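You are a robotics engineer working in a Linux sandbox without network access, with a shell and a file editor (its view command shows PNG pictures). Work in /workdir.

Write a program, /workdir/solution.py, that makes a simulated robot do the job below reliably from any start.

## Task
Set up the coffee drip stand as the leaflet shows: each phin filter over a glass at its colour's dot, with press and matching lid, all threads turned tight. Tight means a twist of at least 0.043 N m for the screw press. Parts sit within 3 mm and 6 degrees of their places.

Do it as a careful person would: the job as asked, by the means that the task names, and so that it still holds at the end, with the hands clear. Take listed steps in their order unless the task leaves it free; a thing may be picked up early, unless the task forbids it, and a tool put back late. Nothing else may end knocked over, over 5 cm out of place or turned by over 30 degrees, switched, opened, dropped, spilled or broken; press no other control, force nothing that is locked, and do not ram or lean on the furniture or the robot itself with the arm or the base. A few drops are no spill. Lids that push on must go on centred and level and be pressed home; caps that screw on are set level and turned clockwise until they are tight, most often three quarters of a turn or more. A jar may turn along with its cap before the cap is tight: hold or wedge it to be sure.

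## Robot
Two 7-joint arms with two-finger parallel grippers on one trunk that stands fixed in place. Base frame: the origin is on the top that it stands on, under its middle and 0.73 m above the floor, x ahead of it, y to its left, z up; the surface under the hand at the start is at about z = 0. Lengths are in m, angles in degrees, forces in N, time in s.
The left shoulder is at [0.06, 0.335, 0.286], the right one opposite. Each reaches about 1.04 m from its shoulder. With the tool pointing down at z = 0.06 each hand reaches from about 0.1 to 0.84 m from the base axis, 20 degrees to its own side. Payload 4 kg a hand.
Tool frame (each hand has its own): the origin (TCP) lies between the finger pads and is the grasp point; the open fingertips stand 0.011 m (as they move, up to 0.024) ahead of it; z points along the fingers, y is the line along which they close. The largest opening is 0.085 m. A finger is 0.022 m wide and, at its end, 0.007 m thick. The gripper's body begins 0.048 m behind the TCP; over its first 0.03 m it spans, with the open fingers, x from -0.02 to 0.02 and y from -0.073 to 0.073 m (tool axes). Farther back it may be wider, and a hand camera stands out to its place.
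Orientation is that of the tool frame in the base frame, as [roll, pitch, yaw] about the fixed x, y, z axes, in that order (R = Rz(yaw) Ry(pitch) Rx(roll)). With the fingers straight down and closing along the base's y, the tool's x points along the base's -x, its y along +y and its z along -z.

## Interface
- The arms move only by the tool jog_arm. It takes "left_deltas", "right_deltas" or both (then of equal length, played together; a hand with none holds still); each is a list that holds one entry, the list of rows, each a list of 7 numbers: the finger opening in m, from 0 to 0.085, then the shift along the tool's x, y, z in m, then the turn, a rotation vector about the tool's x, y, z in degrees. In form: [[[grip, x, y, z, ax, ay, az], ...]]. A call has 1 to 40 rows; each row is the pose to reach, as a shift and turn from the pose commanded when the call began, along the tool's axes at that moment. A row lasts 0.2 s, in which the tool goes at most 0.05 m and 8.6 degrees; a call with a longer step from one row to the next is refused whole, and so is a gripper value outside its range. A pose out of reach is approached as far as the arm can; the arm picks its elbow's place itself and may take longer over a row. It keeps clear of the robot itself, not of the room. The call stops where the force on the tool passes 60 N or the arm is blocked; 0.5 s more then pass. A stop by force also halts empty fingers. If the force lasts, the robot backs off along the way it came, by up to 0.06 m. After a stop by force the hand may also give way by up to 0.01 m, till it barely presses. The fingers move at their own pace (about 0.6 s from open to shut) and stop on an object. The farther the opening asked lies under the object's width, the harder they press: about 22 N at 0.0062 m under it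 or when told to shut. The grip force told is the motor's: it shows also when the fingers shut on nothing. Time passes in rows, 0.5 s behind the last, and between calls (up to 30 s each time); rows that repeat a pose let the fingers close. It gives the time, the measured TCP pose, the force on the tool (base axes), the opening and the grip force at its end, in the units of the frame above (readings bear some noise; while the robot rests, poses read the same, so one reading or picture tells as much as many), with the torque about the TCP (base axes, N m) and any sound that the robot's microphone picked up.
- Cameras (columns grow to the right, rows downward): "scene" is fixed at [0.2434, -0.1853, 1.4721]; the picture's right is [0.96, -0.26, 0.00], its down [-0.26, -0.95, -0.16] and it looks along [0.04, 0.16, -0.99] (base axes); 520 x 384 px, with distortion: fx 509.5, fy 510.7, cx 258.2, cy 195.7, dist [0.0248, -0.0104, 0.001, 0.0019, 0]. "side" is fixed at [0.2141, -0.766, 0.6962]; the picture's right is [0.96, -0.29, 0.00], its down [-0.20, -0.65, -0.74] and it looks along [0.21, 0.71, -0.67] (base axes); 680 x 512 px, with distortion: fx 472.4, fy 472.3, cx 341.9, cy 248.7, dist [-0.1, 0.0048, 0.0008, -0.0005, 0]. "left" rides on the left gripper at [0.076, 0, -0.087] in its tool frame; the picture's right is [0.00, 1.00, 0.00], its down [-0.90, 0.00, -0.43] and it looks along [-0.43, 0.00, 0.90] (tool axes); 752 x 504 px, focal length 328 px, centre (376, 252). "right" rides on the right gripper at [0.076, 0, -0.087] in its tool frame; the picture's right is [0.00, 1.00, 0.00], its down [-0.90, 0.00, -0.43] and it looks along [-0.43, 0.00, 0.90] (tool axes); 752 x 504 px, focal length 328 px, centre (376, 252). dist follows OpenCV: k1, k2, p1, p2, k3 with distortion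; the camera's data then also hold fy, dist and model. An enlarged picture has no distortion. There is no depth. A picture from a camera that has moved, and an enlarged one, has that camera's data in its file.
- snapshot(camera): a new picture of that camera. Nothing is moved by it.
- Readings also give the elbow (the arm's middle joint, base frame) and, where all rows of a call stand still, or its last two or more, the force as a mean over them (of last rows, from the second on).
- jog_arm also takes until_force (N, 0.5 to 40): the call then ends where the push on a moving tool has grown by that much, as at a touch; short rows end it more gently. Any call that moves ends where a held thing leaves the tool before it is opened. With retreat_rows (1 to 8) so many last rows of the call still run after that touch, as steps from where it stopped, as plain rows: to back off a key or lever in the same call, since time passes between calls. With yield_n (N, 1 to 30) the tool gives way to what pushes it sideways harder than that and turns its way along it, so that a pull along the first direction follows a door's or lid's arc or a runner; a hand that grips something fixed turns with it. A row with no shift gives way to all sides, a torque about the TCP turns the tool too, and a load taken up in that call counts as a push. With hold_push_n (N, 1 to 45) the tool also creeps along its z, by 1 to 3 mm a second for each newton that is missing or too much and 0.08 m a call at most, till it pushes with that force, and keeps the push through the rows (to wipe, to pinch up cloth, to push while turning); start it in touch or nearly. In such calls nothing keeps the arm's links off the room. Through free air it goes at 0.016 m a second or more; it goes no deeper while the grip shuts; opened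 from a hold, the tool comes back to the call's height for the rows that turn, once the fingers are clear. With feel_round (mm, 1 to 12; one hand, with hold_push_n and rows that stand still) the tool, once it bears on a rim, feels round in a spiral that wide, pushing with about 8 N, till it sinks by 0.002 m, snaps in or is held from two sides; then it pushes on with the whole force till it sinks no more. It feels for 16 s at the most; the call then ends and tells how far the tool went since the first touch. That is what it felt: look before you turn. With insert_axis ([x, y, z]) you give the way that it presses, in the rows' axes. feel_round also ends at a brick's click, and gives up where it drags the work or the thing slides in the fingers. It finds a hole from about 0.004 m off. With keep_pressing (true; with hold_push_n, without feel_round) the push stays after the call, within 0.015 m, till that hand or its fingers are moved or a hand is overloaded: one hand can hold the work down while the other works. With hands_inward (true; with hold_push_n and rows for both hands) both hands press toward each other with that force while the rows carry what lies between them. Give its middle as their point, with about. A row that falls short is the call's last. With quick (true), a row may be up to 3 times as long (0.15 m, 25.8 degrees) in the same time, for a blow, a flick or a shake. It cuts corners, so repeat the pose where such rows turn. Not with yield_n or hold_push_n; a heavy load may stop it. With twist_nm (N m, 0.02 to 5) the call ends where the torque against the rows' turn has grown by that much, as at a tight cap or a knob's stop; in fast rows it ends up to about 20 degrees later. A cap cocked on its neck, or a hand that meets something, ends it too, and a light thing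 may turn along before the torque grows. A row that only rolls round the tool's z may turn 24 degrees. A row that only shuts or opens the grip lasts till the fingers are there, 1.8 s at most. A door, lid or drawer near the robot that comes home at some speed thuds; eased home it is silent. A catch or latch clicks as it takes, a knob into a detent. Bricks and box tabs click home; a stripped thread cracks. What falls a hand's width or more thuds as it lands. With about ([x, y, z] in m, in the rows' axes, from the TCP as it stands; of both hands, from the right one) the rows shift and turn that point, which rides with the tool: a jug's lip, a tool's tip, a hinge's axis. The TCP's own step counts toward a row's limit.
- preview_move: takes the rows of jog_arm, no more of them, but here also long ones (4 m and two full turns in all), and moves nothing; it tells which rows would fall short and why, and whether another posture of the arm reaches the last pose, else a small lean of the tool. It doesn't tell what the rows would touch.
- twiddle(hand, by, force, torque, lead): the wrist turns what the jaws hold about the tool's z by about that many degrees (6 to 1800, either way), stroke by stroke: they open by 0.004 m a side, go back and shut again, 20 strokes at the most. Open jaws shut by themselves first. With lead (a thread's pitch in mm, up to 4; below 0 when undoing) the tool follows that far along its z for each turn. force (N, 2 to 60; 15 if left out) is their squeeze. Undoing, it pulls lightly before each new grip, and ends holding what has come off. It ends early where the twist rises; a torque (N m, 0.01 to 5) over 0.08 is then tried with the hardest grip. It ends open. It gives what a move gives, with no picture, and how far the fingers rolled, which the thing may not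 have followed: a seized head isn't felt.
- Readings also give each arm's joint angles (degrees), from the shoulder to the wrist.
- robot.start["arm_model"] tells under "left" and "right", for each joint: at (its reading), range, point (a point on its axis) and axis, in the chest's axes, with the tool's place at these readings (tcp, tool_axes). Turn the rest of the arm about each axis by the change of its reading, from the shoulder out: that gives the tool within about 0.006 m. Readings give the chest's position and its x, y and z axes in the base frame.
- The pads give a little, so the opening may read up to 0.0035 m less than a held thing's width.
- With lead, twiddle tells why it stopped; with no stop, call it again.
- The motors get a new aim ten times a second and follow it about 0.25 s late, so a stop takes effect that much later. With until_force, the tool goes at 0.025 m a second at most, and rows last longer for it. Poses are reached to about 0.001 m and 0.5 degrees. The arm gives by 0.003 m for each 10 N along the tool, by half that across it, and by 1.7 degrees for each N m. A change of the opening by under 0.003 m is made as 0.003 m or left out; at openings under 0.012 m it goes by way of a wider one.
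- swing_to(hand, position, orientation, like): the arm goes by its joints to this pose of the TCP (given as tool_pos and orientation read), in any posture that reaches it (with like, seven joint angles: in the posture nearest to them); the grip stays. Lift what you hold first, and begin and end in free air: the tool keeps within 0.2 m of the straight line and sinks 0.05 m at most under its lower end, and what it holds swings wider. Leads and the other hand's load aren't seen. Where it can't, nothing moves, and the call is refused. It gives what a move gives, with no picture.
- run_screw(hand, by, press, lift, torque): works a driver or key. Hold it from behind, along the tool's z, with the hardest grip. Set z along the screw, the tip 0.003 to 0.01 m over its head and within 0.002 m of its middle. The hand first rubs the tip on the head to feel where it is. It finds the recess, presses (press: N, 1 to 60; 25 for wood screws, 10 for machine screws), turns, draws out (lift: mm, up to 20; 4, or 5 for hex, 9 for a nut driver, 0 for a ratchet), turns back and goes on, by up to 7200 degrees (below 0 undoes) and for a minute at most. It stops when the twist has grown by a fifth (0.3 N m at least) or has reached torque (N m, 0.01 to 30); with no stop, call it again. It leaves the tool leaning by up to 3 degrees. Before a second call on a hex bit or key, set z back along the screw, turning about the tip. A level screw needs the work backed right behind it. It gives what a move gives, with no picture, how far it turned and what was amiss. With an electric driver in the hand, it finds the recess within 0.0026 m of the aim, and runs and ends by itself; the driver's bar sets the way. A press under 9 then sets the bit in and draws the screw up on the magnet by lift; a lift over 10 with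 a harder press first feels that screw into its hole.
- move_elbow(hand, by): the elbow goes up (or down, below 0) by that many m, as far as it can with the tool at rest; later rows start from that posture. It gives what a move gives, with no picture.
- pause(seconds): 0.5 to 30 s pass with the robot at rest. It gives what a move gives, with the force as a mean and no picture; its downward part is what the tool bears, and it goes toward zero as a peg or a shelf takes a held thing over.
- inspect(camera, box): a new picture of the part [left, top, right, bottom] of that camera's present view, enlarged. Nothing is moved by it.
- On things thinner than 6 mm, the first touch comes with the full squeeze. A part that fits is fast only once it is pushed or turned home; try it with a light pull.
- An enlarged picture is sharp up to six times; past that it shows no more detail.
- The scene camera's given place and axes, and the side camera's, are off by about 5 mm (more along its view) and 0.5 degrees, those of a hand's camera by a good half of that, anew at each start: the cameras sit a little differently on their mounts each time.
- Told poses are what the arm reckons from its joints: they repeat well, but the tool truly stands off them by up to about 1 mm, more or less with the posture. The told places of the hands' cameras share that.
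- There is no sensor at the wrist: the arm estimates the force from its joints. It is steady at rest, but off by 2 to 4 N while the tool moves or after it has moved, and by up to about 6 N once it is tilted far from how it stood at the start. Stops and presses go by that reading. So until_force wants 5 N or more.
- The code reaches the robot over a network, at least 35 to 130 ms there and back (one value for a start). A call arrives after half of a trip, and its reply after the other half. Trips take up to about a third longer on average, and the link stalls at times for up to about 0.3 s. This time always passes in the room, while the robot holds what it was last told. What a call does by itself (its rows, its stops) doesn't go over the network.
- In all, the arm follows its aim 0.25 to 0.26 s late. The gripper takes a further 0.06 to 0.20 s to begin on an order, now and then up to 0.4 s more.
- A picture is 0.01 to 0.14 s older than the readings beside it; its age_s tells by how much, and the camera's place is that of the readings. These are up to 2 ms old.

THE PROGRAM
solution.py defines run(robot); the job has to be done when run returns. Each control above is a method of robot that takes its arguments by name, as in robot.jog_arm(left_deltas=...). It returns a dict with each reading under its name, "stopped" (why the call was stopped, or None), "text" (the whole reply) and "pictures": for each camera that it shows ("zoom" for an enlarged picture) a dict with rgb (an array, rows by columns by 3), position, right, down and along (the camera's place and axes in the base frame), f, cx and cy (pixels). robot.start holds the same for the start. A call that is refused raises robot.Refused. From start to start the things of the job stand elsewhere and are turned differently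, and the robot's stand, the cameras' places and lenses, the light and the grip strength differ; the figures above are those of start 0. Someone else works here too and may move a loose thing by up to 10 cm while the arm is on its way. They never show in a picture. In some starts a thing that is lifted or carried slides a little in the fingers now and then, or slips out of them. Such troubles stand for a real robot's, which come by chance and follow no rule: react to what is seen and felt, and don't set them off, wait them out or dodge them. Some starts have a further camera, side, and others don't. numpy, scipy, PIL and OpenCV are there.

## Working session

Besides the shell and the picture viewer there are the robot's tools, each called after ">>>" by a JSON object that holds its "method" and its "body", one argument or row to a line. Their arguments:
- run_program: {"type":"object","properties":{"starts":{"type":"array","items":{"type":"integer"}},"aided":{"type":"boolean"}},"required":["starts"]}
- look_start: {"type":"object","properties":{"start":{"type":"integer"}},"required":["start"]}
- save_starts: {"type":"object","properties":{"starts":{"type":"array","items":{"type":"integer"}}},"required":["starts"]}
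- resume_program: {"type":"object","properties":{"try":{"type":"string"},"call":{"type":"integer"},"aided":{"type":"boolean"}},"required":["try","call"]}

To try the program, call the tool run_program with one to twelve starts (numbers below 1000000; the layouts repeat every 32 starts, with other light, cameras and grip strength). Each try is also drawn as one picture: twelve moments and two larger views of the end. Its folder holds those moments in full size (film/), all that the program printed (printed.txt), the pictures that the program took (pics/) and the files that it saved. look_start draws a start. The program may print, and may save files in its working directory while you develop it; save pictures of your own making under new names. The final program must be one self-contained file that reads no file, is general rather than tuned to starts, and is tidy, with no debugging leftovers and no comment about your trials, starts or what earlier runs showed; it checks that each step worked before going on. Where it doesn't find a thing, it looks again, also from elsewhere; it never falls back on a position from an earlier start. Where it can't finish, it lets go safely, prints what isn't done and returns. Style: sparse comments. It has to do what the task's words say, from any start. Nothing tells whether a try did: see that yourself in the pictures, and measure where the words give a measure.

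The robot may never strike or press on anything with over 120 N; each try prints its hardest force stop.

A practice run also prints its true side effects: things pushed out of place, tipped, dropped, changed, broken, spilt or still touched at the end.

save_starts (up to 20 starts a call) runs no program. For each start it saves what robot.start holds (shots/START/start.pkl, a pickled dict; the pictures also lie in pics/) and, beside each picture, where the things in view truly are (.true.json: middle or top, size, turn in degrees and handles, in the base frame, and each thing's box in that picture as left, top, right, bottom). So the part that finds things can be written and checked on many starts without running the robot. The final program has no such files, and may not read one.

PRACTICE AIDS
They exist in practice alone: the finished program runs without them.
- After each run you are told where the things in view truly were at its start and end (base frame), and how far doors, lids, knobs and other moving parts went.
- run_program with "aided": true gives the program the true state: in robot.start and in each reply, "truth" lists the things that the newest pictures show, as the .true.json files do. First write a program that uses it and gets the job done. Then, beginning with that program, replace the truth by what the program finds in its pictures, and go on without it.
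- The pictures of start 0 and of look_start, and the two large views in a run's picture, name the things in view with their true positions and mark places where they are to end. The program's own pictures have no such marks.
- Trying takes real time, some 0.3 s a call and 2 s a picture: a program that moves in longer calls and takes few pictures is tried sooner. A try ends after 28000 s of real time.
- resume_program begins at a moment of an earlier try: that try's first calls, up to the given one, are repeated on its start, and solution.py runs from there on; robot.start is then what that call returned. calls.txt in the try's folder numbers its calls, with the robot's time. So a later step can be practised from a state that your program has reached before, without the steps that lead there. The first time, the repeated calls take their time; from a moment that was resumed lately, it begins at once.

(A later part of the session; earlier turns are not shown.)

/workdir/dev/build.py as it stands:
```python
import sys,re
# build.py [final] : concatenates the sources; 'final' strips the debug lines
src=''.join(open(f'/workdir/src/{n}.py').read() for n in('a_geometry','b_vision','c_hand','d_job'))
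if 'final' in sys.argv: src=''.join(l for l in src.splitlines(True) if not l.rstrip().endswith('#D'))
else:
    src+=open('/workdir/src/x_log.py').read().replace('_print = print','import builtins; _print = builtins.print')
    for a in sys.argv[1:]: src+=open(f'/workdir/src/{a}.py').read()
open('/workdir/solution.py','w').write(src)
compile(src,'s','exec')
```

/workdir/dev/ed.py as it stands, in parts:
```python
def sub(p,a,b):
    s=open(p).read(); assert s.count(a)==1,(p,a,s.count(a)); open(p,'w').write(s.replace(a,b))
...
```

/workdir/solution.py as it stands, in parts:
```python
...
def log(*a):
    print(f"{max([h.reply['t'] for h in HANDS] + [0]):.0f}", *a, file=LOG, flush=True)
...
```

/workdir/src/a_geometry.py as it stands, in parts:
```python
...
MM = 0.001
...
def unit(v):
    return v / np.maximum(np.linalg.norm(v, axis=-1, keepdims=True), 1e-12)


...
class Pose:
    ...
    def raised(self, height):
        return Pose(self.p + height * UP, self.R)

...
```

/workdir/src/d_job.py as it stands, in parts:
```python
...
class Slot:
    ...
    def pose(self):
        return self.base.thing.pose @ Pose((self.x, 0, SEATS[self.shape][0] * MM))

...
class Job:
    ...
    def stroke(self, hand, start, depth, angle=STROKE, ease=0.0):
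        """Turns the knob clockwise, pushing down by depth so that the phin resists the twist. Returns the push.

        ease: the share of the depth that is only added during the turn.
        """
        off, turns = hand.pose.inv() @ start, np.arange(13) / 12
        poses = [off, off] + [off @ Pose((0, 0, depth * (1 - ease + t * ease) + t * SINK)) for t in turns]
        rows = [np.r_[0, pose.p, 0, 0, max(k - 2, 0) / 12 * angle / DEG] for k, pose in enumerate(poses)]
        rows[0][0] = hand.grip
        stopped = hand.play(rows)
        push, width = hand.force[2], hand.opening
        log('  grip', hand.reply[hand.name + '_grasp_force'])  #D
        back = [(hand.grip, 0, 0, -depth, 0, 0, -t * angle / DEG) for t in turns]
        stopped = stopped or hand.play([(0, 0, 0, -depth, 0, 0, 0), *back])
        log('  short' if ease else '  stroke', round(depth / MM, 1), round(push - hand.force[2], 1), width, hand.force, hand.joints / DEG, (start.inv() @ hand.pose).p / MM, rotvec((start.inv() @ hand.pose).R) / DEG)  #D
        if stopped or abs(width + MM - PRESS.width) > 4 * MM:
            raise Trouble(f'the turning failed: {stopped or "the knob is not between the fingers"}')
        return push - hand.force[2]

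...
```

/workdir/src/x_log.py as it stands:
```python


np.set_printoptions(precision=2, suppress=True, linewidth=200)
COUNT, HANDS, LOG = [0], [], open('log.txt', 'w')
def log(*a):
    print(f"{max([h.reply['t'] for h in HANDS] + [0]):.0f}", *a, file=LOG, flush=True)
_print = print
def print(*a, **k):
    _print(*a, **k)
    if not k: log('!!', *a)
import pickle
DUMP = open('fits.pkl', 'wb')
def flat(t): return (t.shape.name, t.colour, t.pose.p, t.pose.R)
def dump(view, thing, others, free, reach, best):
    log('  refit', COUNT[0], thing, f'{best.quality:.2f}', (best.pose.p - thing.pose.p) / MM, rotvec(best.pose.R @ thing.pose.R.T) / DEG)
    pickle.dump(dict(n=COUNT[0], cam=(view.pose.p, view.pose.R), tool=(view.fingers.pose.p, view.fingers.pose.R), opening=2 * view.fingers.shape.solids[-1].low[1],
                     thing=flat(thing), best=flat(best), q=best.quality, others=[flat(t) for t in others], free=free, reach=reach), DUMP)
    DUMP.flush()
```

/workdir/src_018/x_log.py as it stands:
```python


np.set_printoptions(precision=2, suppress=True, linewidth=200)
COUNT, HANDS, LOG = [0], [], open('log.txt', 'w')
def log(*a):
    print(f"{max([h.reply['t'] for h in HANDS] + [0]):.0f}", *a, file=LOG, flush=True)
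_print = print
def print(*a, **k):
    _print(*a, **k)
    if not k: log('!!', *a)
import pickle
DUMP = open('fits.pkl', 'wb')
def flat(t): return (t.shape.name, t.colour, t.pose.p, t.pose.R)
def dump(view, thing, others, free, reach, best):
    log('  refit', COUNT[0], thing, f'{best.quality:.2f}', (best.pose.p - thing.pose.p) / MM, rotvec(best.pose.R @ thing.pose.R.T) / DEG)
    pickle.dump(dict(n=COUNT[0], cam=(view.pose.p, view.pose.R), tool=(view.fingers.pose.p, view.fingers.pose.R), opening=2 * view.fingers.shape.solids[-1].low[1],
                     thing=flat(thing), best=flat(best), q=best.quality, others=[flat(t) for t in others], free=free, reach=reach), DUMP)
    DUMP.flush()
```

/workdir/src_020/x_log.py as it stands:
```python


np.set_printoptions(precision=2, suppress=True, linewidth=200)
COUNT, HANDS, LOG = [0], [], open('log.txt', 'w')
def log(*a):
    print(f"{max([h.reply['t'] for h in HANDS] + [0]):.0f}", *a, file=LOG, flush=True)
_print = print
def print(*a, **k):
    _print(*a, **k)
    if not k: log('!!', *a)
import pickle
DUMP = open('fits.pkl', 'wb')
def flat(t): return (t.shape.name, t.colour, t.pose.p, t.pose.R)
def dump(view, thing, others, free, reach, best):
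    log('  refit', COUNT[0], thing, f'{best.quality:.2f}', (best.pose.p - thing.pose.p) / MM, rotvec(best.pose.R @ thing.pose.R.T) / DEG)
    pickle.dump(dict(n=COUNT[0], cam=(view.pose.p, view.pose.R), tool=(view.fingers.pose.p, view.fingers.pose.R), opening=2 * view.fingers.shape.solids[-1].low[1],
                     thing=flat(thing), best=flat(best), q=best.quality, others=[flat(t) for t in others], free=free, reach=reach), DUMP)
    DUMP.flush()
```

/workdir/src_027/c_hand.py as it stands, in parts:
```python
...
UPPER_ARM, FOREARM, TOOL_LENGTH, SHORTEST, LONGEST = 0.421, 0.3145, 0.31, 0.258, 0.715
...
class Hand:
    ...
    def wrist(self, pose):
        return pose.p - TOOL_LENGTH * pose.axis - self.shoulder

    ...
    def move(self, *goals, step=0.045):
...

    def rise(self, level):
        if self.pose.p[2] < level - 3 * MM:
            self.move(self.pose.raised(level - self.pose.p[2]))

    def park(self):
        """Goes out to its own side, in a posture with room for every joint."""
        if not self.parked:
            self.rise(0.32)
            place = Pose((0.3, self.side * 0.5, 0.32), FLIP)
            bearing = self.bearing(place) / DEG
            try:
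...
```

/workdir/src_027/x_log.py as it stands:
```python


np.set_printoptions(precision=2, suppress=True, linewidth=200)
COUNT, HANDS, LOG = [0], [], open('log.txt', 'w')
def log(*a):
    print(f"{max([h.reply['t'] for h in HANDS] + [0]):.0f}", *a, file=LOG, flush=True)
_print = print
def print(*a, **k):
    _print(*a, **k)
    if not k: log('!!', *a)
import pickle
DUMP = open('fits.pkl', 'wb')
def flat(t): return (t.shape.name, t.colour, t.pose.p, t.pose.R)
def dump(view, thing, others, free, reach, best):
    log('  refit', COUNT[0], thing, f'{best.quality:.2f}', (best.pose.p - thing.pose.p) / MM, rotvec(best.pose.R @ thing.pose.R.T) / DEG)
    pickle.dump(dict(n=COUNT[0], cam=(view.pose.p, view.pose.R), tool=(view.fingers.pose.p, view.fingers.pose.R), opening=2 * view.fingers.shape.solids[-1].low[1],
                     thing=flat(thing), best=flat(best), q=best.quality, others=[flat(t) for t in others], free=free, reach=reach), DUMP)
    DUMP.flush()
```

```bash
cd /workdir; python3 - <<'E'
import sys
sys.path.insert(0,'dev')
from ed import *
sub(D,"log('  short' if ease","log('  final' if ease")
sub(C,'''    def rise(self, level):
        if self.pose.p[2] < level - 3 * MM:
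            self.move(self.pose.raised(level - self.pose.p[2]))
''','''    def rise(self, level):
        """Goes straight up, and at last in toward the shoulder if the level is out of reach."""
        climb = level - self.pose.p[2]
        if climb > 3 * MM:
            top = self.pose.raised(climb)
            x, y, z = self.wrist(top)
            excess = np.hypot(x, y) - np.sqrt(LONGEST ** 2 - z ** 2)
            inside = Pose(top.p - excess * unit(np.array([x, y, 0])), top.R)
            self.move(*((self.pose.raised(min(climb, 0.08)), inside) if excess > 0 and climb > 0.08 else (top,)))
''')
E
sed -i 's/self.move(\*((self.pose.raised(min(climb, 0.08)), inside) if excess/self.move(*((self.pose.raised(0.08), inside) if excess/' src/c_hand.py; grep -n -A10 "def rise" src/c_hand.py; cat src/z_shift.py src/z_drop.py src/z_noscrew.py
```

```text
133:    def rise(self, level):
134-        """Goes straight up, and at last in toward the shoulder if the level is out of reach."""
135-        climb = level - self.pose.p[2]
136-        if climb > 3 * MM:
137-            top = self.pose.raised(climb)
138-            x, y, z = self.wrist(top)
139-            excess = np.hypot(x, y) - np.sqrt(LONGEST ** 2 - z ** 2)
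140-            inside = Pose(top.p - excess * unit(np.array([x, y, 0])), top.R)
141-            self.move(*((self.pose.raised(0.08), inside) if excess > 0 and climb > 0.08 else (top,)))
142-
143-    def park(self):

_fill = Job.fill
SHIFTED = set()
def fill(self, slot):
    if slot.shape in (GLASS, SHELF) and slot.shape not in SHIFTED:
        SHIFTED.add(slot.shape)
        shift = Pose(self.stand.pose.p + (0.03, -0.04, 0), spin(0.2) @ self.stand.pose.R) @ self.stand.pose.inv()
        for thing in self.others(*self.loose()): thing.pose = shift @ thing.pose
        log('SHIFT')
    return _fill(self, slot)
Job.fill = fill


import random
_jog = Hand.jog
DROP = {'armed': False, 'done': set()}
def jog(self, poses, **options):
    if DROP['armed'] and self.load and not options:
        DROP['armed'] = False
        k = random.randint(4, len(poses) + 1)
        steps = [self.pose.inv() @ pose for pose in (poses + [poses[-1]] * 4)[:k + 3]]
        log('DROP', self.load, k, len(poses))
        self.play([np.r_[self.gripped + 0.008 if i >= k else 0, s.p, rotvec(s.R) / DEG] for i, s in enumerate(steps)])
        self.set_grip(0)
    return _jog(self, poses, **options)
Hand.jog = jog
_place = Job.place
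def place(self, hand, slot, turned):
    if slot not in DROP['done']:
        DROP['done'].add(slot)
        DROP['armed'] = random.random() < ODDS.get(slot.shape, 0)
    return _place(self, hand, slot, turned)
Job.place = place
ODDS = {PRESS: 0.3, LID: 0.6, PHIN: 0.35, GLASS: 0.25}
_find = Job.find
def find(self, slot):
    try: return _find(self, slot)
    except Trouble as t:
        if 'was found' in str(t): self.failures = 9
        raise
Job.find = find
_overview = Job.overview
_search = Job.search
def search(self, shape, near):
    self.budget = 5
    try: return _search(self, shape, near)
    finally: self.budget = 999
def overview(self, x, y):
    self.budget = getattr(self, 'budget', 999) - 1
    return _overview(self, x, y) if self.budget >= 0 else ()
Job.search, Job.overview = search, overview
def _screw(self, slot): slot.tight = True
Job.screw = _screw
SEATS[LID] = (58.5, 12)
_holds = Slot.holds
Slot.holds = lambda self, thing: _holds(self, thing) or self.shape is LID and np.linalg.norm(self.pose.to_local(thing.pose.p)[:2]) < 4 * MM
```

```bash
cd /workdir; python3 dev/build.py
```

```text
(no output)
```

>>> {"method": "run_program", "body": {
  "starts": [26,54,55,56,57,58,59,60,62,63]
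}}

```text
start 26: the program ran to its end; ended at 994 s after 480 calls; force stops 0; side effects: none; picture: runs/034_start26/film.png
truly, at the start (base frame, m): drip stand middle [0.236, 0.089, 0.059], turned 3.0 degrees; filter shelf middle [0.359, -0.382, 0.021], turned 3.0 degrees; drip glass middle [0.249, -0.21, 0.042], turned -87.0 degrees; gold phin middle [0.34, 0.29, 0.037], turned -89.0 degrees; gold phin lid middle [0.445, 0.422, 0.025], turned -89.0 degrees; drip glass middle [0.349, -0.204, 0.042], turned -87.0 degrees; red phin middle [0.48, 0.256, 0.037], turned 59.0 degrees; red phin lid middle [0.231, 0.419, 0.025], turned -89.0 degrees; drip glass middle [0.449, -0.198, 0.042], turned -87.0 degrees; blue phin middle [0.233, 0.289, 0.037], turned -89.0 degrees; blue phin lid middle [0.338, 0.42, 0.025], turned -89.0 degrees; screw press middle [0.254, -0.297, 0.032], turned -87.0 degrees; screw press middle [0.354, -0.291, 0.032], turned -87.0 degrees; screw press middle [0.454, -0.285, 0.032], turned -87.0 degrees; table chilli sauce bottle flip cap middle [0.43, 0.699, 0.177], turned to -0.0 degrees (shut 0.0, open 150.0); phin tray middle [0.339, 0.375, 0.007], turned -89.0 degrees
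truly, at the end (base frame, m): drip stand middle [0.236, 0.09, 0.059], turned 3.0 degrees; filter shelf middle [0.236, 0.09, 0.104], turned 3.0 degrees; drip glass middle [0.237, 0.09, 0.049], turned -71.0 degrees; gold phin middle [0.155, 0.086, 0.131], turned -24.0 degrees; gold phin lid middle [0.155, 0.085, 0.175], turned -174.0 degrees; drip glass middle [0.317, 0.094, 0.049], turned -63.0 degrees; red phin middle [0.235, 0.09, 0.131], turned 156.0 degrees; red phin lid middle [0.236, 0.09, 0.175], turned -159.0 degrees; drip glass middle [0.157, 0.085, 0.049], turned -65.0 degrees; blue phin middle [0.315, 0.095, 0.131], turned 10.0 degrees; blue phin lid middle [0.315, 0.095, 0.175], turned -146.0 degrees; screw press middle [0.315, 0.095, 0.15], turned 125.0 degrees; screw press middle [0.155, 0.086, 0.15], turned 118.0 degrees; screw press middle [0.235, 0.09, 0.15], turned 103.0 degrees; table chilli sauce bottle flip cap middle [0.43, 0.699, 0.177], turned to -0.0 degrees (shut 0.0, open 150.0); table chilli sauce bottle middle [0.43, 0.7, 0.091], turned 20.0 degrees
truly, parts that move: table chilli sauce bottle flip cap turns from 0 (shut) to 150 (open) degrees: -0 at the start, -0 to -0 on the way, -0 at the end
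The drip stand is set up.

start 54: the program ran to its end; ended at 982 s after 472 calls; force stops 0; side effects: none; picture: runs/034_start54/film.png
truly, at the start (base frame, m): drip stand middle [0.324, 0.117, 0.059], turned 179.0 degrees; filter shelf middle [0.341, -0.385, 0.021], turned 2.0 degrees; drip glass middle [0.236, -0.21, 0.042], turned -88.0 degrees; gold phin middle [0.353, 0.289, 0.037], turned -91.0 degrees; gold phin lid middle [0.463, 0.417, 0.025], turned -91.0 degrees; drip glass middle [0.336, -0.207, 0.042], turned -88.0 degrees; red phin middle [0.479, 0.262, 0.037], turned 48.0 degrees; red phin lid middle [0.249, 0.422, 0.025], turned -91.0 degrees; drip glass middle [0.436, -0.204, 0.042], turned -88.0 degrees; blue phin middle [0.246, 0.292, 0.037], turned -91.0 degrees; blue phin lid middle [0.356, 0.419, 0.025], turned -91.0 degrees; screw press middle [0.239, -0.297, 0.032], turned -88.0 degrees; screw press middle [0.339, -0.294, 0.032], turned -88.0 degrees; screw press middle [0.439, -0.291, 0.032], turned -88.0 degrees; table chilli sauce bottle flip cap middle [0.43, 0.699, 0.177], turned to -0.0 degrees (shut 0.0, open 150.0); table chilli sauce bottle middle [0.43, 0.7, 0.091], turned 20.0 degrees
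truly, at the end (base frame, m): drip stand middle [0.324, 0.118, 0.059], turned 178.0 degrees; filter shelf middle [0.323, 0.117, 0.104], turned -1.0 degrees; drip glass middle [0.243, 0.119, 0.049], turned -88.0 degrees; gold phin middle [0.404, 0.115, 0.131], turned -167.0 degrees; gold phin lid middle [0.405, 0.116, 0.175], turned -142.0 degrees; drip glass middle [0.324, 0.118, 0.049], turned -55.0 degrees; red phin middle [0.324, 0.117, 0.131], turned -104.0 degrees; red phin lid middle [0.324, 0.117, 0.175], turned -156.0 degrees; drip glass middle [0.404, 0.115, 0.049], turned -77.0 degrees; blue phin middle [0.244, 0.119, 0.131], turned -165.0 degrees; blue phin lid middle [0.244, 0.119, 0.175], turned -153.0 degrees; screw press middle [0.244, 0.119, 0.15], turned -43.0 degrees; table chilli sauce bottle flip cap middle [0.43, 0.699, 0.177], turned to -0.0 degrees (shut 0.0, open 150.0); table chilli sauce bottle middle [0.43, 0.7, 0.091], turned 20.0 degrees; phin tray middle [0.355, 0.374, 0.007], turned -91.0 degrees; drip glass tray middle [0.339, -0.292, 0.008], turned -88.0 degrees
truly, parts that move: table chilli sauce bottle flip cap turns from 0 (shut) to 150 (open) degrees: -0 at the start, -0 to -0 on the way, -0 at the end
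Trouble: the blue phin is not between the fingers.
The drip stand is set up.

start 55: the program ran to its end; ended at 1001 s after 486 calls; force stops 0; side effects: none; picture: runs/034_start55/film.png
truly, at the start (base frame, m): drip stand middle [0.321, 0.141, 0.059], turned -169.0 degrees; filter shelf middle [0.377, -0.423, 0.021], turned 28.0 degrees; drip glass middle [0.248, -0.211, 0.042], turned -90.0 degrees; gold phin middle [0.355, 0.304, 0.037], turned -90.0 degrees; gold phin lid middle [0.462, 0.434, 0.025], turned -90.0 degrees; drip glass middle [0.348, -0.21, 0.042], turned -90.0 degrees; red phin middle [0.462, 0.304, 0.037], turned -90.0 degrees; red phin lid middle [0.248, 0.434, 0.025], turned -90.0 degrees; drip glass middle [0.448, -0.21, 0.042], turned -90.0 degrees; blue phin middle [0.248, 0.304, 0.037], turned -90.0 degrees; blue phin lid middle [0.355, 0.434, 0.025], turned -90.0 degrees; screw press middle [0.248, -0.298, 0.032], turned -90.0 degrees; screw press middle [0.348, -0.297, 0.032], turned -90.0 degrees; screw press middle [0.448, -0.297, 0.032], turned -90.0 degrees; table chilli sauce bottle flip cap middle [0.43, 0.7, 0.177], turned to -0.0 degrees (shut 0.0, open 150.0); phin tray middle [0.355, 0.389, 0.007], turned -90.0 degrees
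truly, at the end (base frame, m): drip stand middle [0.253, 0.153, 0.059], turned -169.0 degrees; filter shelf middle [0.253, 0.153, 0.104], turned 10.0 degrees; drip glass middle [0.253, 0.154, 0.049], turned -79.0 degrees; gold phin middle [0.333, 0.168, 0.131], turned -160.0 degrees; gold phin lid middle [0.334, 0.168, 0.175], turned -141.0 degrees; drip glass middle [0.174, 0.138, 0.049], turned -66.0 degrees; red phin middle [0.253, 0.154, 0.131], turned -142.0 degrees; red phin lid middle [0.254, 0.153, 0.175], turned -174.0 degrees; drip glass middle [0.331, 0.167, 0.049], turned -61.0 degrees; blue phin middle [0.176, 0.139, 0.131], turned -49.0 degrees; blue phin lid middle [0.176, 0.139, 0.175], turned -169.0 degrees; screw press middle [0.176, 0.139, 0.15], turned 40.0 degrees; screw press middle [0.253, 0.154, 0.15], turned -43.0 degrees; screw press middle [0.333, 0.168, 0.15], turned -77.0 degrees; table chilli sauce bottle flip cap middle [0.43, 0.7, 0.177], turned to -0.0 degrees (shut 0.0, open 150.0); table chilli sauce bottle middle [0.43, 0.7, 0.091], turned 20.0 degrees
truly, parts that move: table chilli sauce bottle flip cap turns from 0 (shut) to 150 (open) degrees: -0 at the start, -0 to -0 on the way, -0 at the end
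Trouble: the pictures of the stand do not agree.
The drip stand is set up.

start 56: the program ran to its end; ended at 968 s after 456 calls; force stops 0; side effects: none; picture: runs/034_start56/film.png
truly, at the start (base frame, m): drip stand middle [0.279, 0.131, 0.059], turned -82.0 degrees; filter shelf middle [0.305, -0.333, 0.021], turned 0.0 degrees; drip glass middle [0.205, -0.155, 0.042], turned -90.0 degrees; gold phin middle [0.305, 0.354, 0.037], turned -90.0 degrees; gold phin lid middle [0.412, 0.484, 0.025], turned -90.0 degrees; drip glass middle [0.305, -0.155, 0.042], turned -90.0 degrees; red phin middle [0.443, 0.24, 0.031], turned 39.0 degrees; red phin lid middle [0.198, 0.484, 0.025], turned -90.0 degrees; drip glass middle [0.405, -0.155, 0.042], turned -90.0 degrees; blue phin middle [0.198, 0.354, 0.037], turned -90.0 degrees; blue phin lid middle [0.305, 0.484, 0.025], turned -90.0 degrees; screw press middle [0.205, -0.242, 0.032], turned -90.0 degrees; screw press middle [0.305, -0.242, 0.032], turned -90.0 degrees; screw press middle [0.405, -0.242, 0.032], turned -90.0 degrees; phin tray middle [0.305, 0.439, 0.007], turned -90.0 degrees; table chilli sauce bottle flip cap middle [0.38, 0.749, 0.177], turned to -0.0 degrees (shut 0.0, open 150.0)
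truly, at the end (base frame, m): drip stand middle [0.279, 0.131, 0.059], turned -82.0 degrees; filter shelf middle [0.28, 0.131, 0.104], turned 98.0 degrees; drip glass middle [0.279, 0.131, 0.049], turned -54.0 degrees; gold phin middle [0.269, 0.211, 0.131], turned -177.0 degrees; gold phin lid middle [0.27, 0.21, 0.175], turned -145.0 degrees; drip glass middle [0.291, 0.052, 0.049], turned -65.0 degrees; red phin middle [0.281, 0.131, 0.131], turned -55.0 degrees; red phin lid middle [0.281, 0.13, 0.175], turned -173.0 degrees; drip glass middle [0.268, 0.212, 0.049], turned -53.0 degrees; blue phin middle [0.292, 0.053, 0.131], turned 177.0 degrees; blue phin lid middle [0.292, 0.052, 0.175], turned -163.0 degrees; screw press middle [0.269, 0.211, 0.15], turned -14.0 degrees; screw press middle [0.281, 0.131, 0.15], turned -110.0 degrees; screw press middle [0.292, 0.053, 0.15], turned -85.0 degrees; table chilli sauce bottle flip cap middle [0.38, 0.749, 0.177], turned to -0.0 degrees (shut 0.0, open 150.0); phin tray middle [0.305, 0.439, 0.007], turned -90.0 degrees
truly, parts that move: table chilli sauce bottle flip cap turns from 0 (shut) to 150 (open) degrees: -0 at the start, -0 to -0 on the way, -0 at the end
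The drip stand is set up.

start 57: the program ran to its end; ended at 987 s after 496 calls; force stops 0; side effects: none; picture: runs/034_start57/film.png
truly, at the start (base frame, m): drip stand middle [0.251, 0.124, 0.059], turned 119.0 degrees; filter shelf middle [0.294, -0.336, 0.021], turned 1.0 degrees; drip glass middle [0.191, -0.159, 0.042], turned -89.0 degrees; gold phin middle [0.305, 0.354, 0.037], turned -90.0 degrees; gold phin lid middle [0.412, 0.484, 0.025], turned -90.0 degrees; drip glass middle [0.291, -0.158, 0.042], turned -89.0 degrees; red phin middle [0.436, 0.23, 0.031], turned 88.0 degrees; red phin lid middle [0.198, 0.484, 0.025], turned -90.0 degrees; drip glass middle [0.391, -0.157, 0.042], turned -89.0 degrees; blue phin middle [0.198, 0.354, 0.037], turned -90.0 degrees; blue phin lid middle [0.305, 0.484, 0.025], turned -90.0 degrees; screw press middle [0.193, -0.246, 0.032], turned -89.0 degrees; screw press middle [0.292, -0.245, 0.032], turned -89.0 degrees; screw press middle [0.392, -0.244, 0.032], turned -89.0 degrees; table chilli sauce bottle flip cap middle [0.38, 0.749, 0.177], turned to -0.0 degrees (shut 0.0, open 150.0); table chilli sauce bottle middle [0.38, 0.75, 0.091], turned 20.0 degrees
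truly, at the end (base frame, m): drip stand middle [0.251, 0.124, 0.059], turned 119.0 degrees; filter shelf middle [0.251, 0.123, 0.104], turned 119.0 degrees; drip glass middle [0.251, 0.123, 0.049], turned -54.0 degrees; gold phin middle [0.29, 0.053, 0.131], turned 167.0 degrees; gold phin lid middle [0.29, 0.053, 0.175], turned -158.0 degrees; drip glass middle [0.213, 0.194, 0.049], turned -43.0 degrees; red phin middle [0.251, 0.123, 0.131], turned 25.0 degrees; red phin lid middle [0.251, 0.123, 0.175], turned -175.0 degrees; drip glass middle [0.29, 0.054, 0.049], turned -24.0 degrees; blue phin middle [0.214, 0.193, 0.131], turned -175.0 degrees; blue phin lid middle [0.215, 0.193, 0.175], turned -174.0 degrees; screw press middle [0.29, 0.053, 0.15], turned -83.0 degrees; screw press middle [0.214, 0.193, 0.15], turned -63.0 degrees; table chilli sauce bottle flip cap middle [0.38, 0.749, 0.177], turned to -0.0 degrees (shut 0.0, open 150.0); phin tray middle [0.305, 0.439, 0.007], turned -90.0 degrees; table chilli sauce bottle middle [0.38, 0.75, 0.091], turned 20.0 degrees
truly, parts that move: table chilli sauce bottle flip cap turns from 0 (shut) to 150 (open) degrees: -0 at the start, -0 to -0 on the way, -0 at the end
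Trouble: the press is not between the fingers.
The drip stand is set up.

start 58: the program ran to its end; ended at 1042 s after 477 calls; force stops 0; side effects: none; picture: runs/034_start58/film.png
truly, at the start (base frame, m): drip stand middle [0.236, 0.09, 0.059], turned 3.0 degrees; filter shelf middle [0.359, -0.382, 0.021], turned 3.0 degrees; drip glass middle [0.249, -0.21, 0.042], turned -87.0 degrees; gold phin middle [0.34, 0.29, 0.037], turned -89.0 degrees; gold phin lid middle [0.445, 0.422, 0.025], turned -89.0 degrees; drip glass middle [0.349, -0.204, 0.042], turned -87.0 degrees; red phin middle [0.48, 0.256, 0.037], turned 59.0 degrees; red phin lid middle [0.231, 0.419, 0.025], turned -89.0 degrees; drip glass middle [0.449, -0.198, 0.042], turned -87.0 degrees; blue phin middle [0.233, 0.289, 0.037], turned -89.0 degrees; blue phin lid middle [0.338, 0.42, 0.025], turned -89.0 degrees; screw press middle [0.254, -0.297, 0.032], turned -87.0 degrees; screw press middle [0.354, -0.291, 0.032], turned -87.0 degrees; screw press middle [0.454, -0.285, 0.032], turned -87.0 degrees; phin tray middle [0.339, 0.375, 0.007], turned -89.0 degrees; yellow t-shirt middle [0.663, 0.202, 0.034], its own corners (two of the hem, then the upper outer ends) [[0.733, 0.202, 0.002], [0.676, 0.202, 0.001], [0.636, 0.296, 0.001], [0.723, 0.12, 0.005]], the middle of its top edge [0.572, 0.207, 0.002], 21% lying open
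truly, at the end (base frame, m): drip stand middle [0.236, 0.09, 0.059], turned 3.0 degrees; filter shelf middle [0.236, 0.09, 0.104], turned 3.0 degrees; drip glass middle [0.236, 0.089, 0.049], turned -74.0 degrees; gold phin middle [0.156, 0.086, 0.131], turned -103.0 degrees; gold phin lid middle [0.156, 0.086, 0.175], turned -175.0 degrees; drip glass middle [0.316, 0.094, 0.049], turned -87.0 degrees; red phin middle [0.237, 0.09, 0.131], turned 43.0 degrees; red phin lid middle [0.237, 0.089, 0.175], turned -167.0 degrees; drip glass middle [0.155, 0.085, 0.049], turned -71.0 degrees; blue phin middle [0.315, 0.094, 0.131], turned -141.0 degrees; blue phin lid middle [0.315, 0.094, 0.175], turned -147.0 degrees; screw press middle [0.315, 0.094, 0.15], turned -51.0 degrees; screw press middle [0.156, 0.086, 0.15], turned 21.0 degrees; screw press middle [0.237, 0.09, 0.15], turned -10.0 degrees; table chilli sauce bottle middle [0.43, 0.7, 0.091], turned 20.0 degrees; phin tray middle [0.339, 0.375, 0.007], turned -89.0 degrees
The drip stand is set up.

start 59: the program ran to its end; ended at 990 s after 476 calls; force stops 0; side effects: none; picture: runs/034_start59/film.png
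truly, at the start (base frame, m): drip stand middle [0.258, 0.024, 0.059], turned -136.0 degrees; filter shelf middle [0.316, -0.448, 0.02], turned -146.0 degrees; drip glass middle [0.211, -0.217, 0.042], turned -90.0 degrees; gold phin middle [0.319, 0.289, 0.037], turned -90.0 degrees; gold phin lid middle [0.426, 0.418, 0.025], turned -90.0 degrees; drip glass middle [0.311, -0.217, 0.042], turned -90.0 degrees; red phin middle [0.445, 0.263, 0.037], turned -93.0 degrees; red phin lid middle [0.212, 0.419, 0.025], turned -90.0 degrees; drip glass middle [0.411, -0.216, 0.042], turned -90.0 degrees; blue phin middle [0.212, 0.289, 0.037], turned -90.0 degrees; blue phin lid middle [0.319, 0.419, 0.025], turned -90.0 degrees; screw press middle [0.212, -0.304, 0.032], turned -90.0 degrees; screw press middle [0.312, -0.304, 0.032], turned -90.0 degrees; screw press middle [0.412, -0.303, 0.032], turned -90.0 degrees; yellow t-shirt middle [0.614, 0.201, 0.034], its own corners (two of the hem, then the upper outer ends) [[0.683, 0.201, 0.002], [0.626, 0.202, 0.001], [0.586, 0.295, 0.001], [0.673, 0.12, 0.005]], the middle of its top edge [0.522, 0.207, 0.002], 21% lying open; drip stand leaflet middle [0.655, -0.165, 0.133], turned -89.0 degrees
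truly, at the end (base frame, m): drip stand middle [0.259, 0.025, 0.059], turned -136.0 degrees; filter shelf middle [0.259, 0.024, 0.104], turned -136.0 degrees; drip glass middle [0.201, -0.031, 0.049], turned -74.0 degrees; gold phin middle [0.318, 0.08, 0.131], turned 170.0 degrees; gold phin lid middle [0.317, 0.08, 0.175], turned -143.0 degrees; drip glass middle [0.259, 0.025, 0.049], turned -47.0 degrees; red phin middle [0.259, 0.024, 0.131], turned 143.0 degrees; red phin lid middle [0.259, 0.023, 0.175], turned 173.0 degrees; drip glass middle [0.316, 0.08, 0.049], turned -49.0 degrees; blue phin middle [0.202, -0.032, 0.131], turned 156.0 degrees; blue phin lid middle [0.203, -0.032, 0.175], turned 176.0 degrees; screw press middle [0.318, 0.08, 0.15], turned -85.0 degrees; screw press middle [0.202, -0.032, 0.15], turned -78.0 degrees; screw press middle [0.259, 0.024, 0.15], turned -82.0 degrees; table chilli sauce bottle flip cap middle [0.38, 0.699, 0.177], turned to -0.0 degrees (shut 0.0, open 150.0); table chilli sauce bottle middle [0.38, 0.7, 0.091], turned 20.0 degrees
truly, parts that move: table chilli sauce bottle flip cap turns from 0 (shut) to 150 (open) degrees: -0 at the start, -0 to -0 on the way, -0 at the end
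The drip stand is set up.

start 60: the program ran to its end; ended at 1036 s after 495 calls; force stops 0; side effects: none; picture: runs/034_start60/film.png
truly, at the start (base frame, m): drip stand middle [0.298, 0.119, 0.059], turned 145.0 degrees; filter shelf middle [0.308, -0.345, 0.021], turned -172.0 degrees; drip glass middle [0.232, -0.17, 0.042], turned -84.0 degrees; gold phin middle [0.343, 0.341, 0.037], turned -91.0 degrees; gold phin lid middle [0.453, 0.469, 0.025], turned -91.0 degrees; drip glass middle [0.332, -0.159, 0.042], turned -84.0 degrees; red phin middle [0.483, 0.352, 0.037], turned -101.0 degrees; red phin lid middle [0.239, 0.474, 0.025], turned -91.0 degrees; drip glass middle [0.431, -0.148, 0.042], turned -84.0 degrees; blue phin middle [0.236, 0.344, 0.037], turned -91.0 degrees; blue phin lid middle [0.346, 0.471, 0.025], turned -91.0 degrees; screw press middle [0.242, -0.257, 0.032], turned -84.0 degrees; screw press middle [0.341, -0.245, 0.032], turned -84.0 degrees; screw press middle [0.441, -0.234, 0.032], turned -84.0 degrees; table chilli sauce bottle flip cap middle [0.43, 0.749, 0.177], turned to -0.0 degrees (shut 0.0, open 150.0); phin tray middle [0.345, 0.426, 0.007], turned -91.0 degrees
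truly, at the end (base frame, m): drip stand middle [0.299, 0.119, 0.059], turned 145.0 degrees; filter shelf middle [0.298, 0.118, 0.104], turned -35.0 degrees; drip glass middle [0.299, 0.119, 0.049], turned -40.0 degrees; gold phin middle [0.363, 0.072, 0.131], turned -90.0 degrees; gold phin lid middle [0.364, 0.072, 0.175], turned -151.0 degrees; drip glass middle [0.234, 0.165, 0.049], turned 9.0 degrees; red phin middle [0.298, 0.119, 0.131], turned -61.0 degrees; red phin lid middle [0.299, 0.119, 0.175], turned -162.0 degrees; drip glass middle [0.364, 0.073, 0.049], turned -114.0 degrees; blue phin middle [0.233, 0.165, 0.131], turned 35.0 degrees; blue phin lid middle [0.233, 0.164, 0.175], turned -164.0 degrees; screw press middle [0.298, 0.119, 0.15], turned 22.0 degrees; screw press middle [0.363, 0.072, 0.15], turned 3.0 degrees; screw press middle [0.233, 0.165, 0.15], turned 171.0 degrees; table chilli sauce bottle flip cap middle [0.43, 0.749, 0.177], turned to -0.0 degrees (shut 0.0, open 150.0); phin tray middle [0.345, 0.426, 0.007], turned -91.0 degrees
truly, parts that move: table chilli sauce bottle flip cap turns from 0 (shut) to 150 (open) degrees: -0 at the start, -0 to -0 on the way, -0 at the end
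Trouble: the red lid is not between the fingers.
The drip stand is set up.

start 62: the program ran to its end; ended at 954 s after 486 calls; force stops 0; side effects: none; picture: runs/034_start62/film.png
truly, at the start (base frame, m): drip stand middle [0.319, 0.058, 0.059], turned -158.0 degrees; filter shelf middle [0.316, -0.379, 0.021], turned -4.0 degrees; drip glass middle [0.227, -0.195, 0.042], turned -94.0 degrees; gold phin middle [0.373, 0.278, 0.037], turned -92.0 degrees; gold phin lid middle [0.485, 0.405, 0.025], turned -92.0 degrees; drip glass middle [0.327, -0.202, 0.042], turned -94.0 degrees; red phin middle [0.511, 0.302, 0.037], turned 24.0 degrees; red phin lid middle [0.271, 0.412, 0.025], turned -92.0 degrees; drip glass middle [0.427, -0.208, 0.042], turned -94.0 degrees; blue phin middle [0.266, 0.282, 0.037], turned -92.0 degrees; blue phin lid middle [0.378, 0.408, 0.025], turned -92.0 degrees; screw press middle [0.222, -0.282, 0.032], turned -94.0 degrees; screw press middle [0.322, -0.289, 0.032], turned -94.0 degrees; screw press middle [0.421, -0.295, 0.032], turned -94.0 degrees; phin tray middle [0.376, 0.363, 0.007], turned -92.0 degrees; table chilli sauce bottle flip cap middle [0.43, 0.699, 0.177], turned to -0.0 degrees (shut 0.0, open 150.0)
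truly, at the end (base frame, m): drip stand middle [0.319, 0.059, 0.059], turned -158.0 degrees; filter shelf middle [0.319, 0.06, 0.104], turned 22.0 degrees; drip glass middle [0.245, 0.028, 0.049], turned -81.0 degrees; gold phin middle [0.394, 0.091, 0.131], turned 112.0 degrees; gold phin lid middle [0.395, 0.09, 0.175], turned -148.0 degrees; drip glass middle [0.319, 0.059, 0.049], turned -61.0 degrees; red phin middle [0.32, 0.061, 0.131], turned -20.0 degrees; red phin lid middle [0.32, 0.059, 0.175], turned -151.0 degrees; drip glass middle [0.394, 0.089, 0.049], turned -63.0 degrees; blue phin middle [0.245, 0.03, 0.131], turned -120.0 degrees; blue phin lid middle [0.245, 0.029, 0.175], turned -160.0 degrees; screw press middle [0.394, 0.091, 0.15], turned -179.0 degrees; screw press middle [0.32, 0.061, 0.15], turned -84.0 degrees; screw press middle [0.245, 0.03, 0.15], turned -76.0 degrees; table chilli sauce bottle flip cap middle [0.43, 0.699, 0.177], turned to -0.0 degrees (shut 0.0, open 150.0); table chilli sauce bottle middle [0.43, 0.7, 0.091], turned 20.0 degrees
truly, parts that move: table chilli sauce bottle flip cap turns from 0 (shut) to 150 (open) degrees: -0 at the start, -0 to -0 on the way, -0 at the end
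Trouble: the press is not between the fingers.
The drip stand is set up.

start 63: the program ran to its end; ended at 1013 s after 481 calls; force stops 0; side effects: none; picture: runs/034_start63/film.png
truly, at the start (base frame, m): drip stand middle [0.261, 0.114, 0.059], turned -177.0 degrees; filter shelf middle [0.356, -0.445, 0.021], turned 3.0 degrees; drip glass middle [0.246, -0.273, 0.042], turned -87.0 degrees; gold phin middle [0.355, 0.254, 0.037], turned -90.0 degrees; gold phin lid middle [0.462, 0.384, 0.025], turned -90.0 degrees; drip glass middle [0.346, -0.268, 0.042], turned -87.0 degrees; red phin middle [0.479, 0.28, 0.037], turned -173.0 degrees; red phin lid middle [0.248, 0.384, 0.025], turned -90.0 degrees; drip glass middle [0.446, -0.262, 0.042], turned -87.0 degrees; blue phin middle [0.248, 0.254, 0.037], turned -90.0 degrees; blue phin lid middle [0.355, 0.384, 0.025], turned -90.0 degrees; screw press middle [0.251, -0.36, 0.032], turned -87.0 degrees; screw press middle [0.351, -0.355, 0.032], turned -87.0 degrees; screw press middle [0.451, -0.349, 0.032], turned -87.0 degrees; table chilli sauce bottle flip cap middle [0.43, 0.65, 0.177], turned to -0.0 degrees (shut 0.0, open 150.0); phin tray middle [0.355, 0.339, 0.007], turned -90.0 degrees
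truly, at the end (base frame, m): drip stand middle [0.262, 0.115, 0.059], turned -177.0 degrees; filter shelf middle [0.263, 0.115, 0.104], turned 2.0 degrees; drip glass middle [0.262, 0.114, 0.049], turned -82.0 degrees; gold phin middle [0.343, 0.119, 0.131], turned -171.0 degrees; gold phin lid middle [0.344, 0.118, 0.175], turned -147.0 degrees; drip glass middle [0.342, 0.118, 0.049], turned -79.0 degrees; red phin middle [0.262, 0.115, 0.131], turned 130.0 degrees; red phin lid middle [0.262, 0.115, 0.175], turned -156.0 degrees; drip glass middle [0.182, 0.111, 0.049], turned -56.0 degrees; blue phin middle [0.182, 0.112, 0.131], turned -107.0 degrees; blue phin lid middle [0.183, 0.112, 0.175], turned -148.0 degrees; screw press middle [0.182, 0.112, 0.15], turned 9.0 degrees; screw press middle [0.262, 0.115, 0.15], turned -45.0 degrees; screw press middle [0.343, 0.119, 0.15], turned -53.0 degrees; table chilli sauce bottle flip cap middle [0.43, 0.65, 0.177], turned to -0.0 degrees (shut 0.0, open 150.0); table chilli sauce bottle middle [0.43, 0.65, 0.091], turned 20.0 degrees
truly, parts that move: table chilli sauce bottle flip cap turns from 0 (shut) to 150 (open) degrees: -0 at the start, -0 to -0 on the way, -0 at the end
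The drip stand is set up.
```

```bash
cd /workdir; for s in 54 57 60 62; do echo == $s; grep -B3 -A3 '!! Trouble' runs/034_start$s/log.txt | grep -v survey | cut -c1-130; done; for f in runs/034_*/log.txt; do echo -n "${f:9:7} grip $(grep '  grip' $f | awk '{s+=$3;n++} END{printf "%.0f", s/n}') final:"; grep "  final" $f | awk '{s+=$4;n++; if(n==4){printf " %.1f", s/4; s=0;n=0}}'; echo -n "  left:"; grep " screw " $f | awk '{printf " %.1f",$4}'; echo "  unwind $(grep -c unwind $f) short $(grep -c ' short ' $f) STOP $(grep -c STOP $f)"; done
```

```text
== 54
267 plan blue phin [244.89 293.02  34.7 ] 0 ['1.6 left 15 0', '2.4 left 22 0']
270   refit 49 blue phin 0.79 [ 0.93 -0.57  1.95] [-0.41 -0.48  0.  ]
276   refit 50 blue phin 0.13 [-0.69  0.44 -0.13] [-0.15  0.2   0.  ]
276 !! Trouble: the blue phin is not between the fingers.
281 ===== phin at the gold dot
281 ===== phin at the red dot
281 ===== phin at the blue dot
== 57
484 plan press [ 191.78 -246.16   28.86] 0 ['10.7 left 30 0', '4.2 right 22 0']
491   refit 63 press 0.65 [-0.65 -0.4   1.01] [0.1 0.1 0. ]
496   refit 64 press 0.12 [-0.05 -0.42  0.25] [-0.04 -0.11 -0.  ]
496 !! Trouble: the press is not between the fingers.
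502 ===== press at the gold dot
502 ===== press at the red dot
== 60
945 plan red lid [236.   474.17  21.69] 0 ['1.4 left 8 0', '2.0 left 15 0']
949   refit 82 red lid 0.96 [ 0.64 -1.32  1.85] [0.   0.15 0.  ]
954   refit 83 red lid 0.10 [ 0.45 -0.32  0.32] [-0.07 -0.09  0.  ]
954 !! Trouble: the red lid is not between the fingers.
963 ===== lid at the gold dot
963 ===== lid at the red dot
== 62
659 plan press [ 421.02 -295.05   30.96] 0 ['0.7 right 0 0', '1.9 right 8 0']
666   refit 70 press 0.75 [-0.78 -0.55 -0.9 ] [-0.07 -0.11 -0.  ]
671   refit 71 press 0.06 [-0.26 -0.9   0.16] [ 0.09  0.06 -0.  ]
671 !! Trouble: the press is not between the fingers.
677 ===== press at the gold dot
677 ===== press at the red dot
677 ===== press at the blue dot
start26 grip 21 final: 8.9 8.9 7.9  left: 4.4 -0.6 4.6 -0.3 4.6 -0.5  unwind 0 short 0 STOP 0
start54 grip 26 final: 8.5 9.5 9.3  left: 4.4 -0.8 3.8 -0.1 4.4 -0.2  unwind 0 short 0 STOP 0
start55 grip 33 final: 9.8 9.5 10.2  left: 4.6 -0.4 4.6 -0.3 4.7 -0.3  unwind 0 short 0 STOP 0
start56 grip 41 final: 10.4 8.3 10.6  left: 4.7 -0.1 4.4 -0.1 4.7 -0.1  unwind 0 short 1 STOP 0
start57 grip 40 final: 10.6 10.0 12.9  left: 4.3 -0.3 4.8 -0.0 4.9 -0.0  unwind 0 short 0 STOP 0
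start58 grip 24 final: 10.7 10.4 10.4  left: 4.5 -0.4 4.6 -0.4 4.4 -0.3  unwind 0 short 2 STOP 0
start59 grip 40 final: 10.2 8.1 9.6  left: 4.4 -0.4 4.8 -0.5 4.4 -0.3  unwind 0 short 0 STOP 0
start60 grip 20 final: 9.1 7.7 9.2  left: 4.6 -0.3 4.7 -0.2 4.5 -0.1  unwind 0 short 0 STOP 0
start62 grip 29 final: 9.3 11.1 12.4  left: 4.3 -0.2 4.7 -0.3 4.8 -0.3  unwind 0 short 0 STOP 0
start63 grip 34 final: 10.2 10.7 15.2  left: 4.5 -0.3 4.8 -0.5 4.5 -0.4  unwind 1 short 2 STOP 0
```

```bash
cd /workdir; for s in 54 57 60 62; do grep -A12 '!! Trouble' runs/034_start$s/log.txt | grep " plan" | head -1 | cut -c1-80; done; grep -h -B2 -A2 " short " runs/034_*/log.txt | cut -c1-230 | grep -A2 " short \|hand out" | head -40;  grep "  final" runs/034_start63/log.txt | tail -4 | cut -c1-160
```

```text
286 plan blue phin [326.96 300.4   37.32] 0 ['0.1 left 0 0', '0.9 left 8 0']
508 plan press [ 253.93 -302.06   29.4 ] 0 ['10.9 left 30 0', '3.1 right 15 0']
968 plan red lid [242.   388.86  20.72] 0 ['2.1 left 15 0', '2.9 left 22 0']
682 plan press [ 357.65 -331.55   29.18] 0 ['0.8 right 0 0', '11.3 left 30 0']
201 short [ 2.37 -0.43  2.6 ] [-0.41 -0.26  0.31] [ 63.7  39.4  10.3  74.8 -13.2  72.5 -43. ] right_grasp_force: 40.3
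right_joint angles: [63.7, 39.4, 10.3, 74.8, -13.2, 72.5, -43.0]
right_elbow: [0.184, -0.0921, 0.6101]
--
74 short [-2.99  1.27  1.5 ] [0.2  0.3  0.47] [ 36.   32.6 -35.   73.2  18.   79.8  76.5]  0.0851
right_grasp_force: 0.2
right_joint angles: [36.0, 32.6, -35.0, 73.2, 18.0, 79.8, 76.5]
--
269 short [-0.7   0.63  2.93] [-0.23 -0.44  0.23] [ -4.8  30.6 -20.9 104.5  13.9  47.9 -14.3] : 0.0691
right_grasp_force: 0.1
right_joint angles: [-17.9, -2.1, 17.2, 106.1, 0.4, 75.8, 0.2]
--
70 short [-0.12 -0.01 -3.1 ] [0.1  0.4  0.07] [ 38.9  35.2 -35.4  68.1  19.3  82.4  76.6] 
right_grasp_force: 0.1
right_joint angles: [38.9, 35.2, -35.4, 68.1, 19.3, 82.4, 76.6]
--
195 short [-2.94  0.6   2.24] [0.12 0.01 0.02] [ -2.4  24.6  25.5 128.5 -20.4  31.1  46.6] : 0.08
right_grasp_force: 0.0
right_joint angles: [-2.4, 24.6, 25.5, 128.5, -20.4, 31.1, 46.6]
892   final 4.5 13.5 0.0176 [ 0.4 -2.  -0.8] [-55.5 -45.3 -69.6 127.9 -43.2  76.5 -72.3] [-0.66 -0.39 -0.34] [0.2  0.1  0.09]
900   final 4.5 14.5 0.0176 [ 0.8 -1.8 -1.3] [-54.7 -44.4 -70.  128.4 -42.8  75.  -73.2] [ 0.44 -0.    0.46] [-0.2   0.1  -0.01]
907   final 4.5 16.6 0.0176 [-0.9 -0.4 -1.6] [-54.9 -44.4 -70.  128.4 -43.   75.1 -73.2] [-0.3  -0.15  0.76] [-0.1  -0.2  -0.21]
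915   final 4.5 16.1 0.0176 [-0.4 -1.6 -1. ] [-55.1 -44.4 -70.  128.4 -43.   75.2 -72.8] [0.29 0.24 0.76] [-0.   -0.1  -0.01]
```

```bash
cd /workdir; cp -r src src_034; sed -i 's/^ODDS = .*/ODDS = {PRESS: 0.0, LID: 0.3, PHIN: 0.3, GLASS: 0.5}/' src/z_drop.py; python3 dev/build.py z_noscrew z_drop
```

```text
(no output)
```

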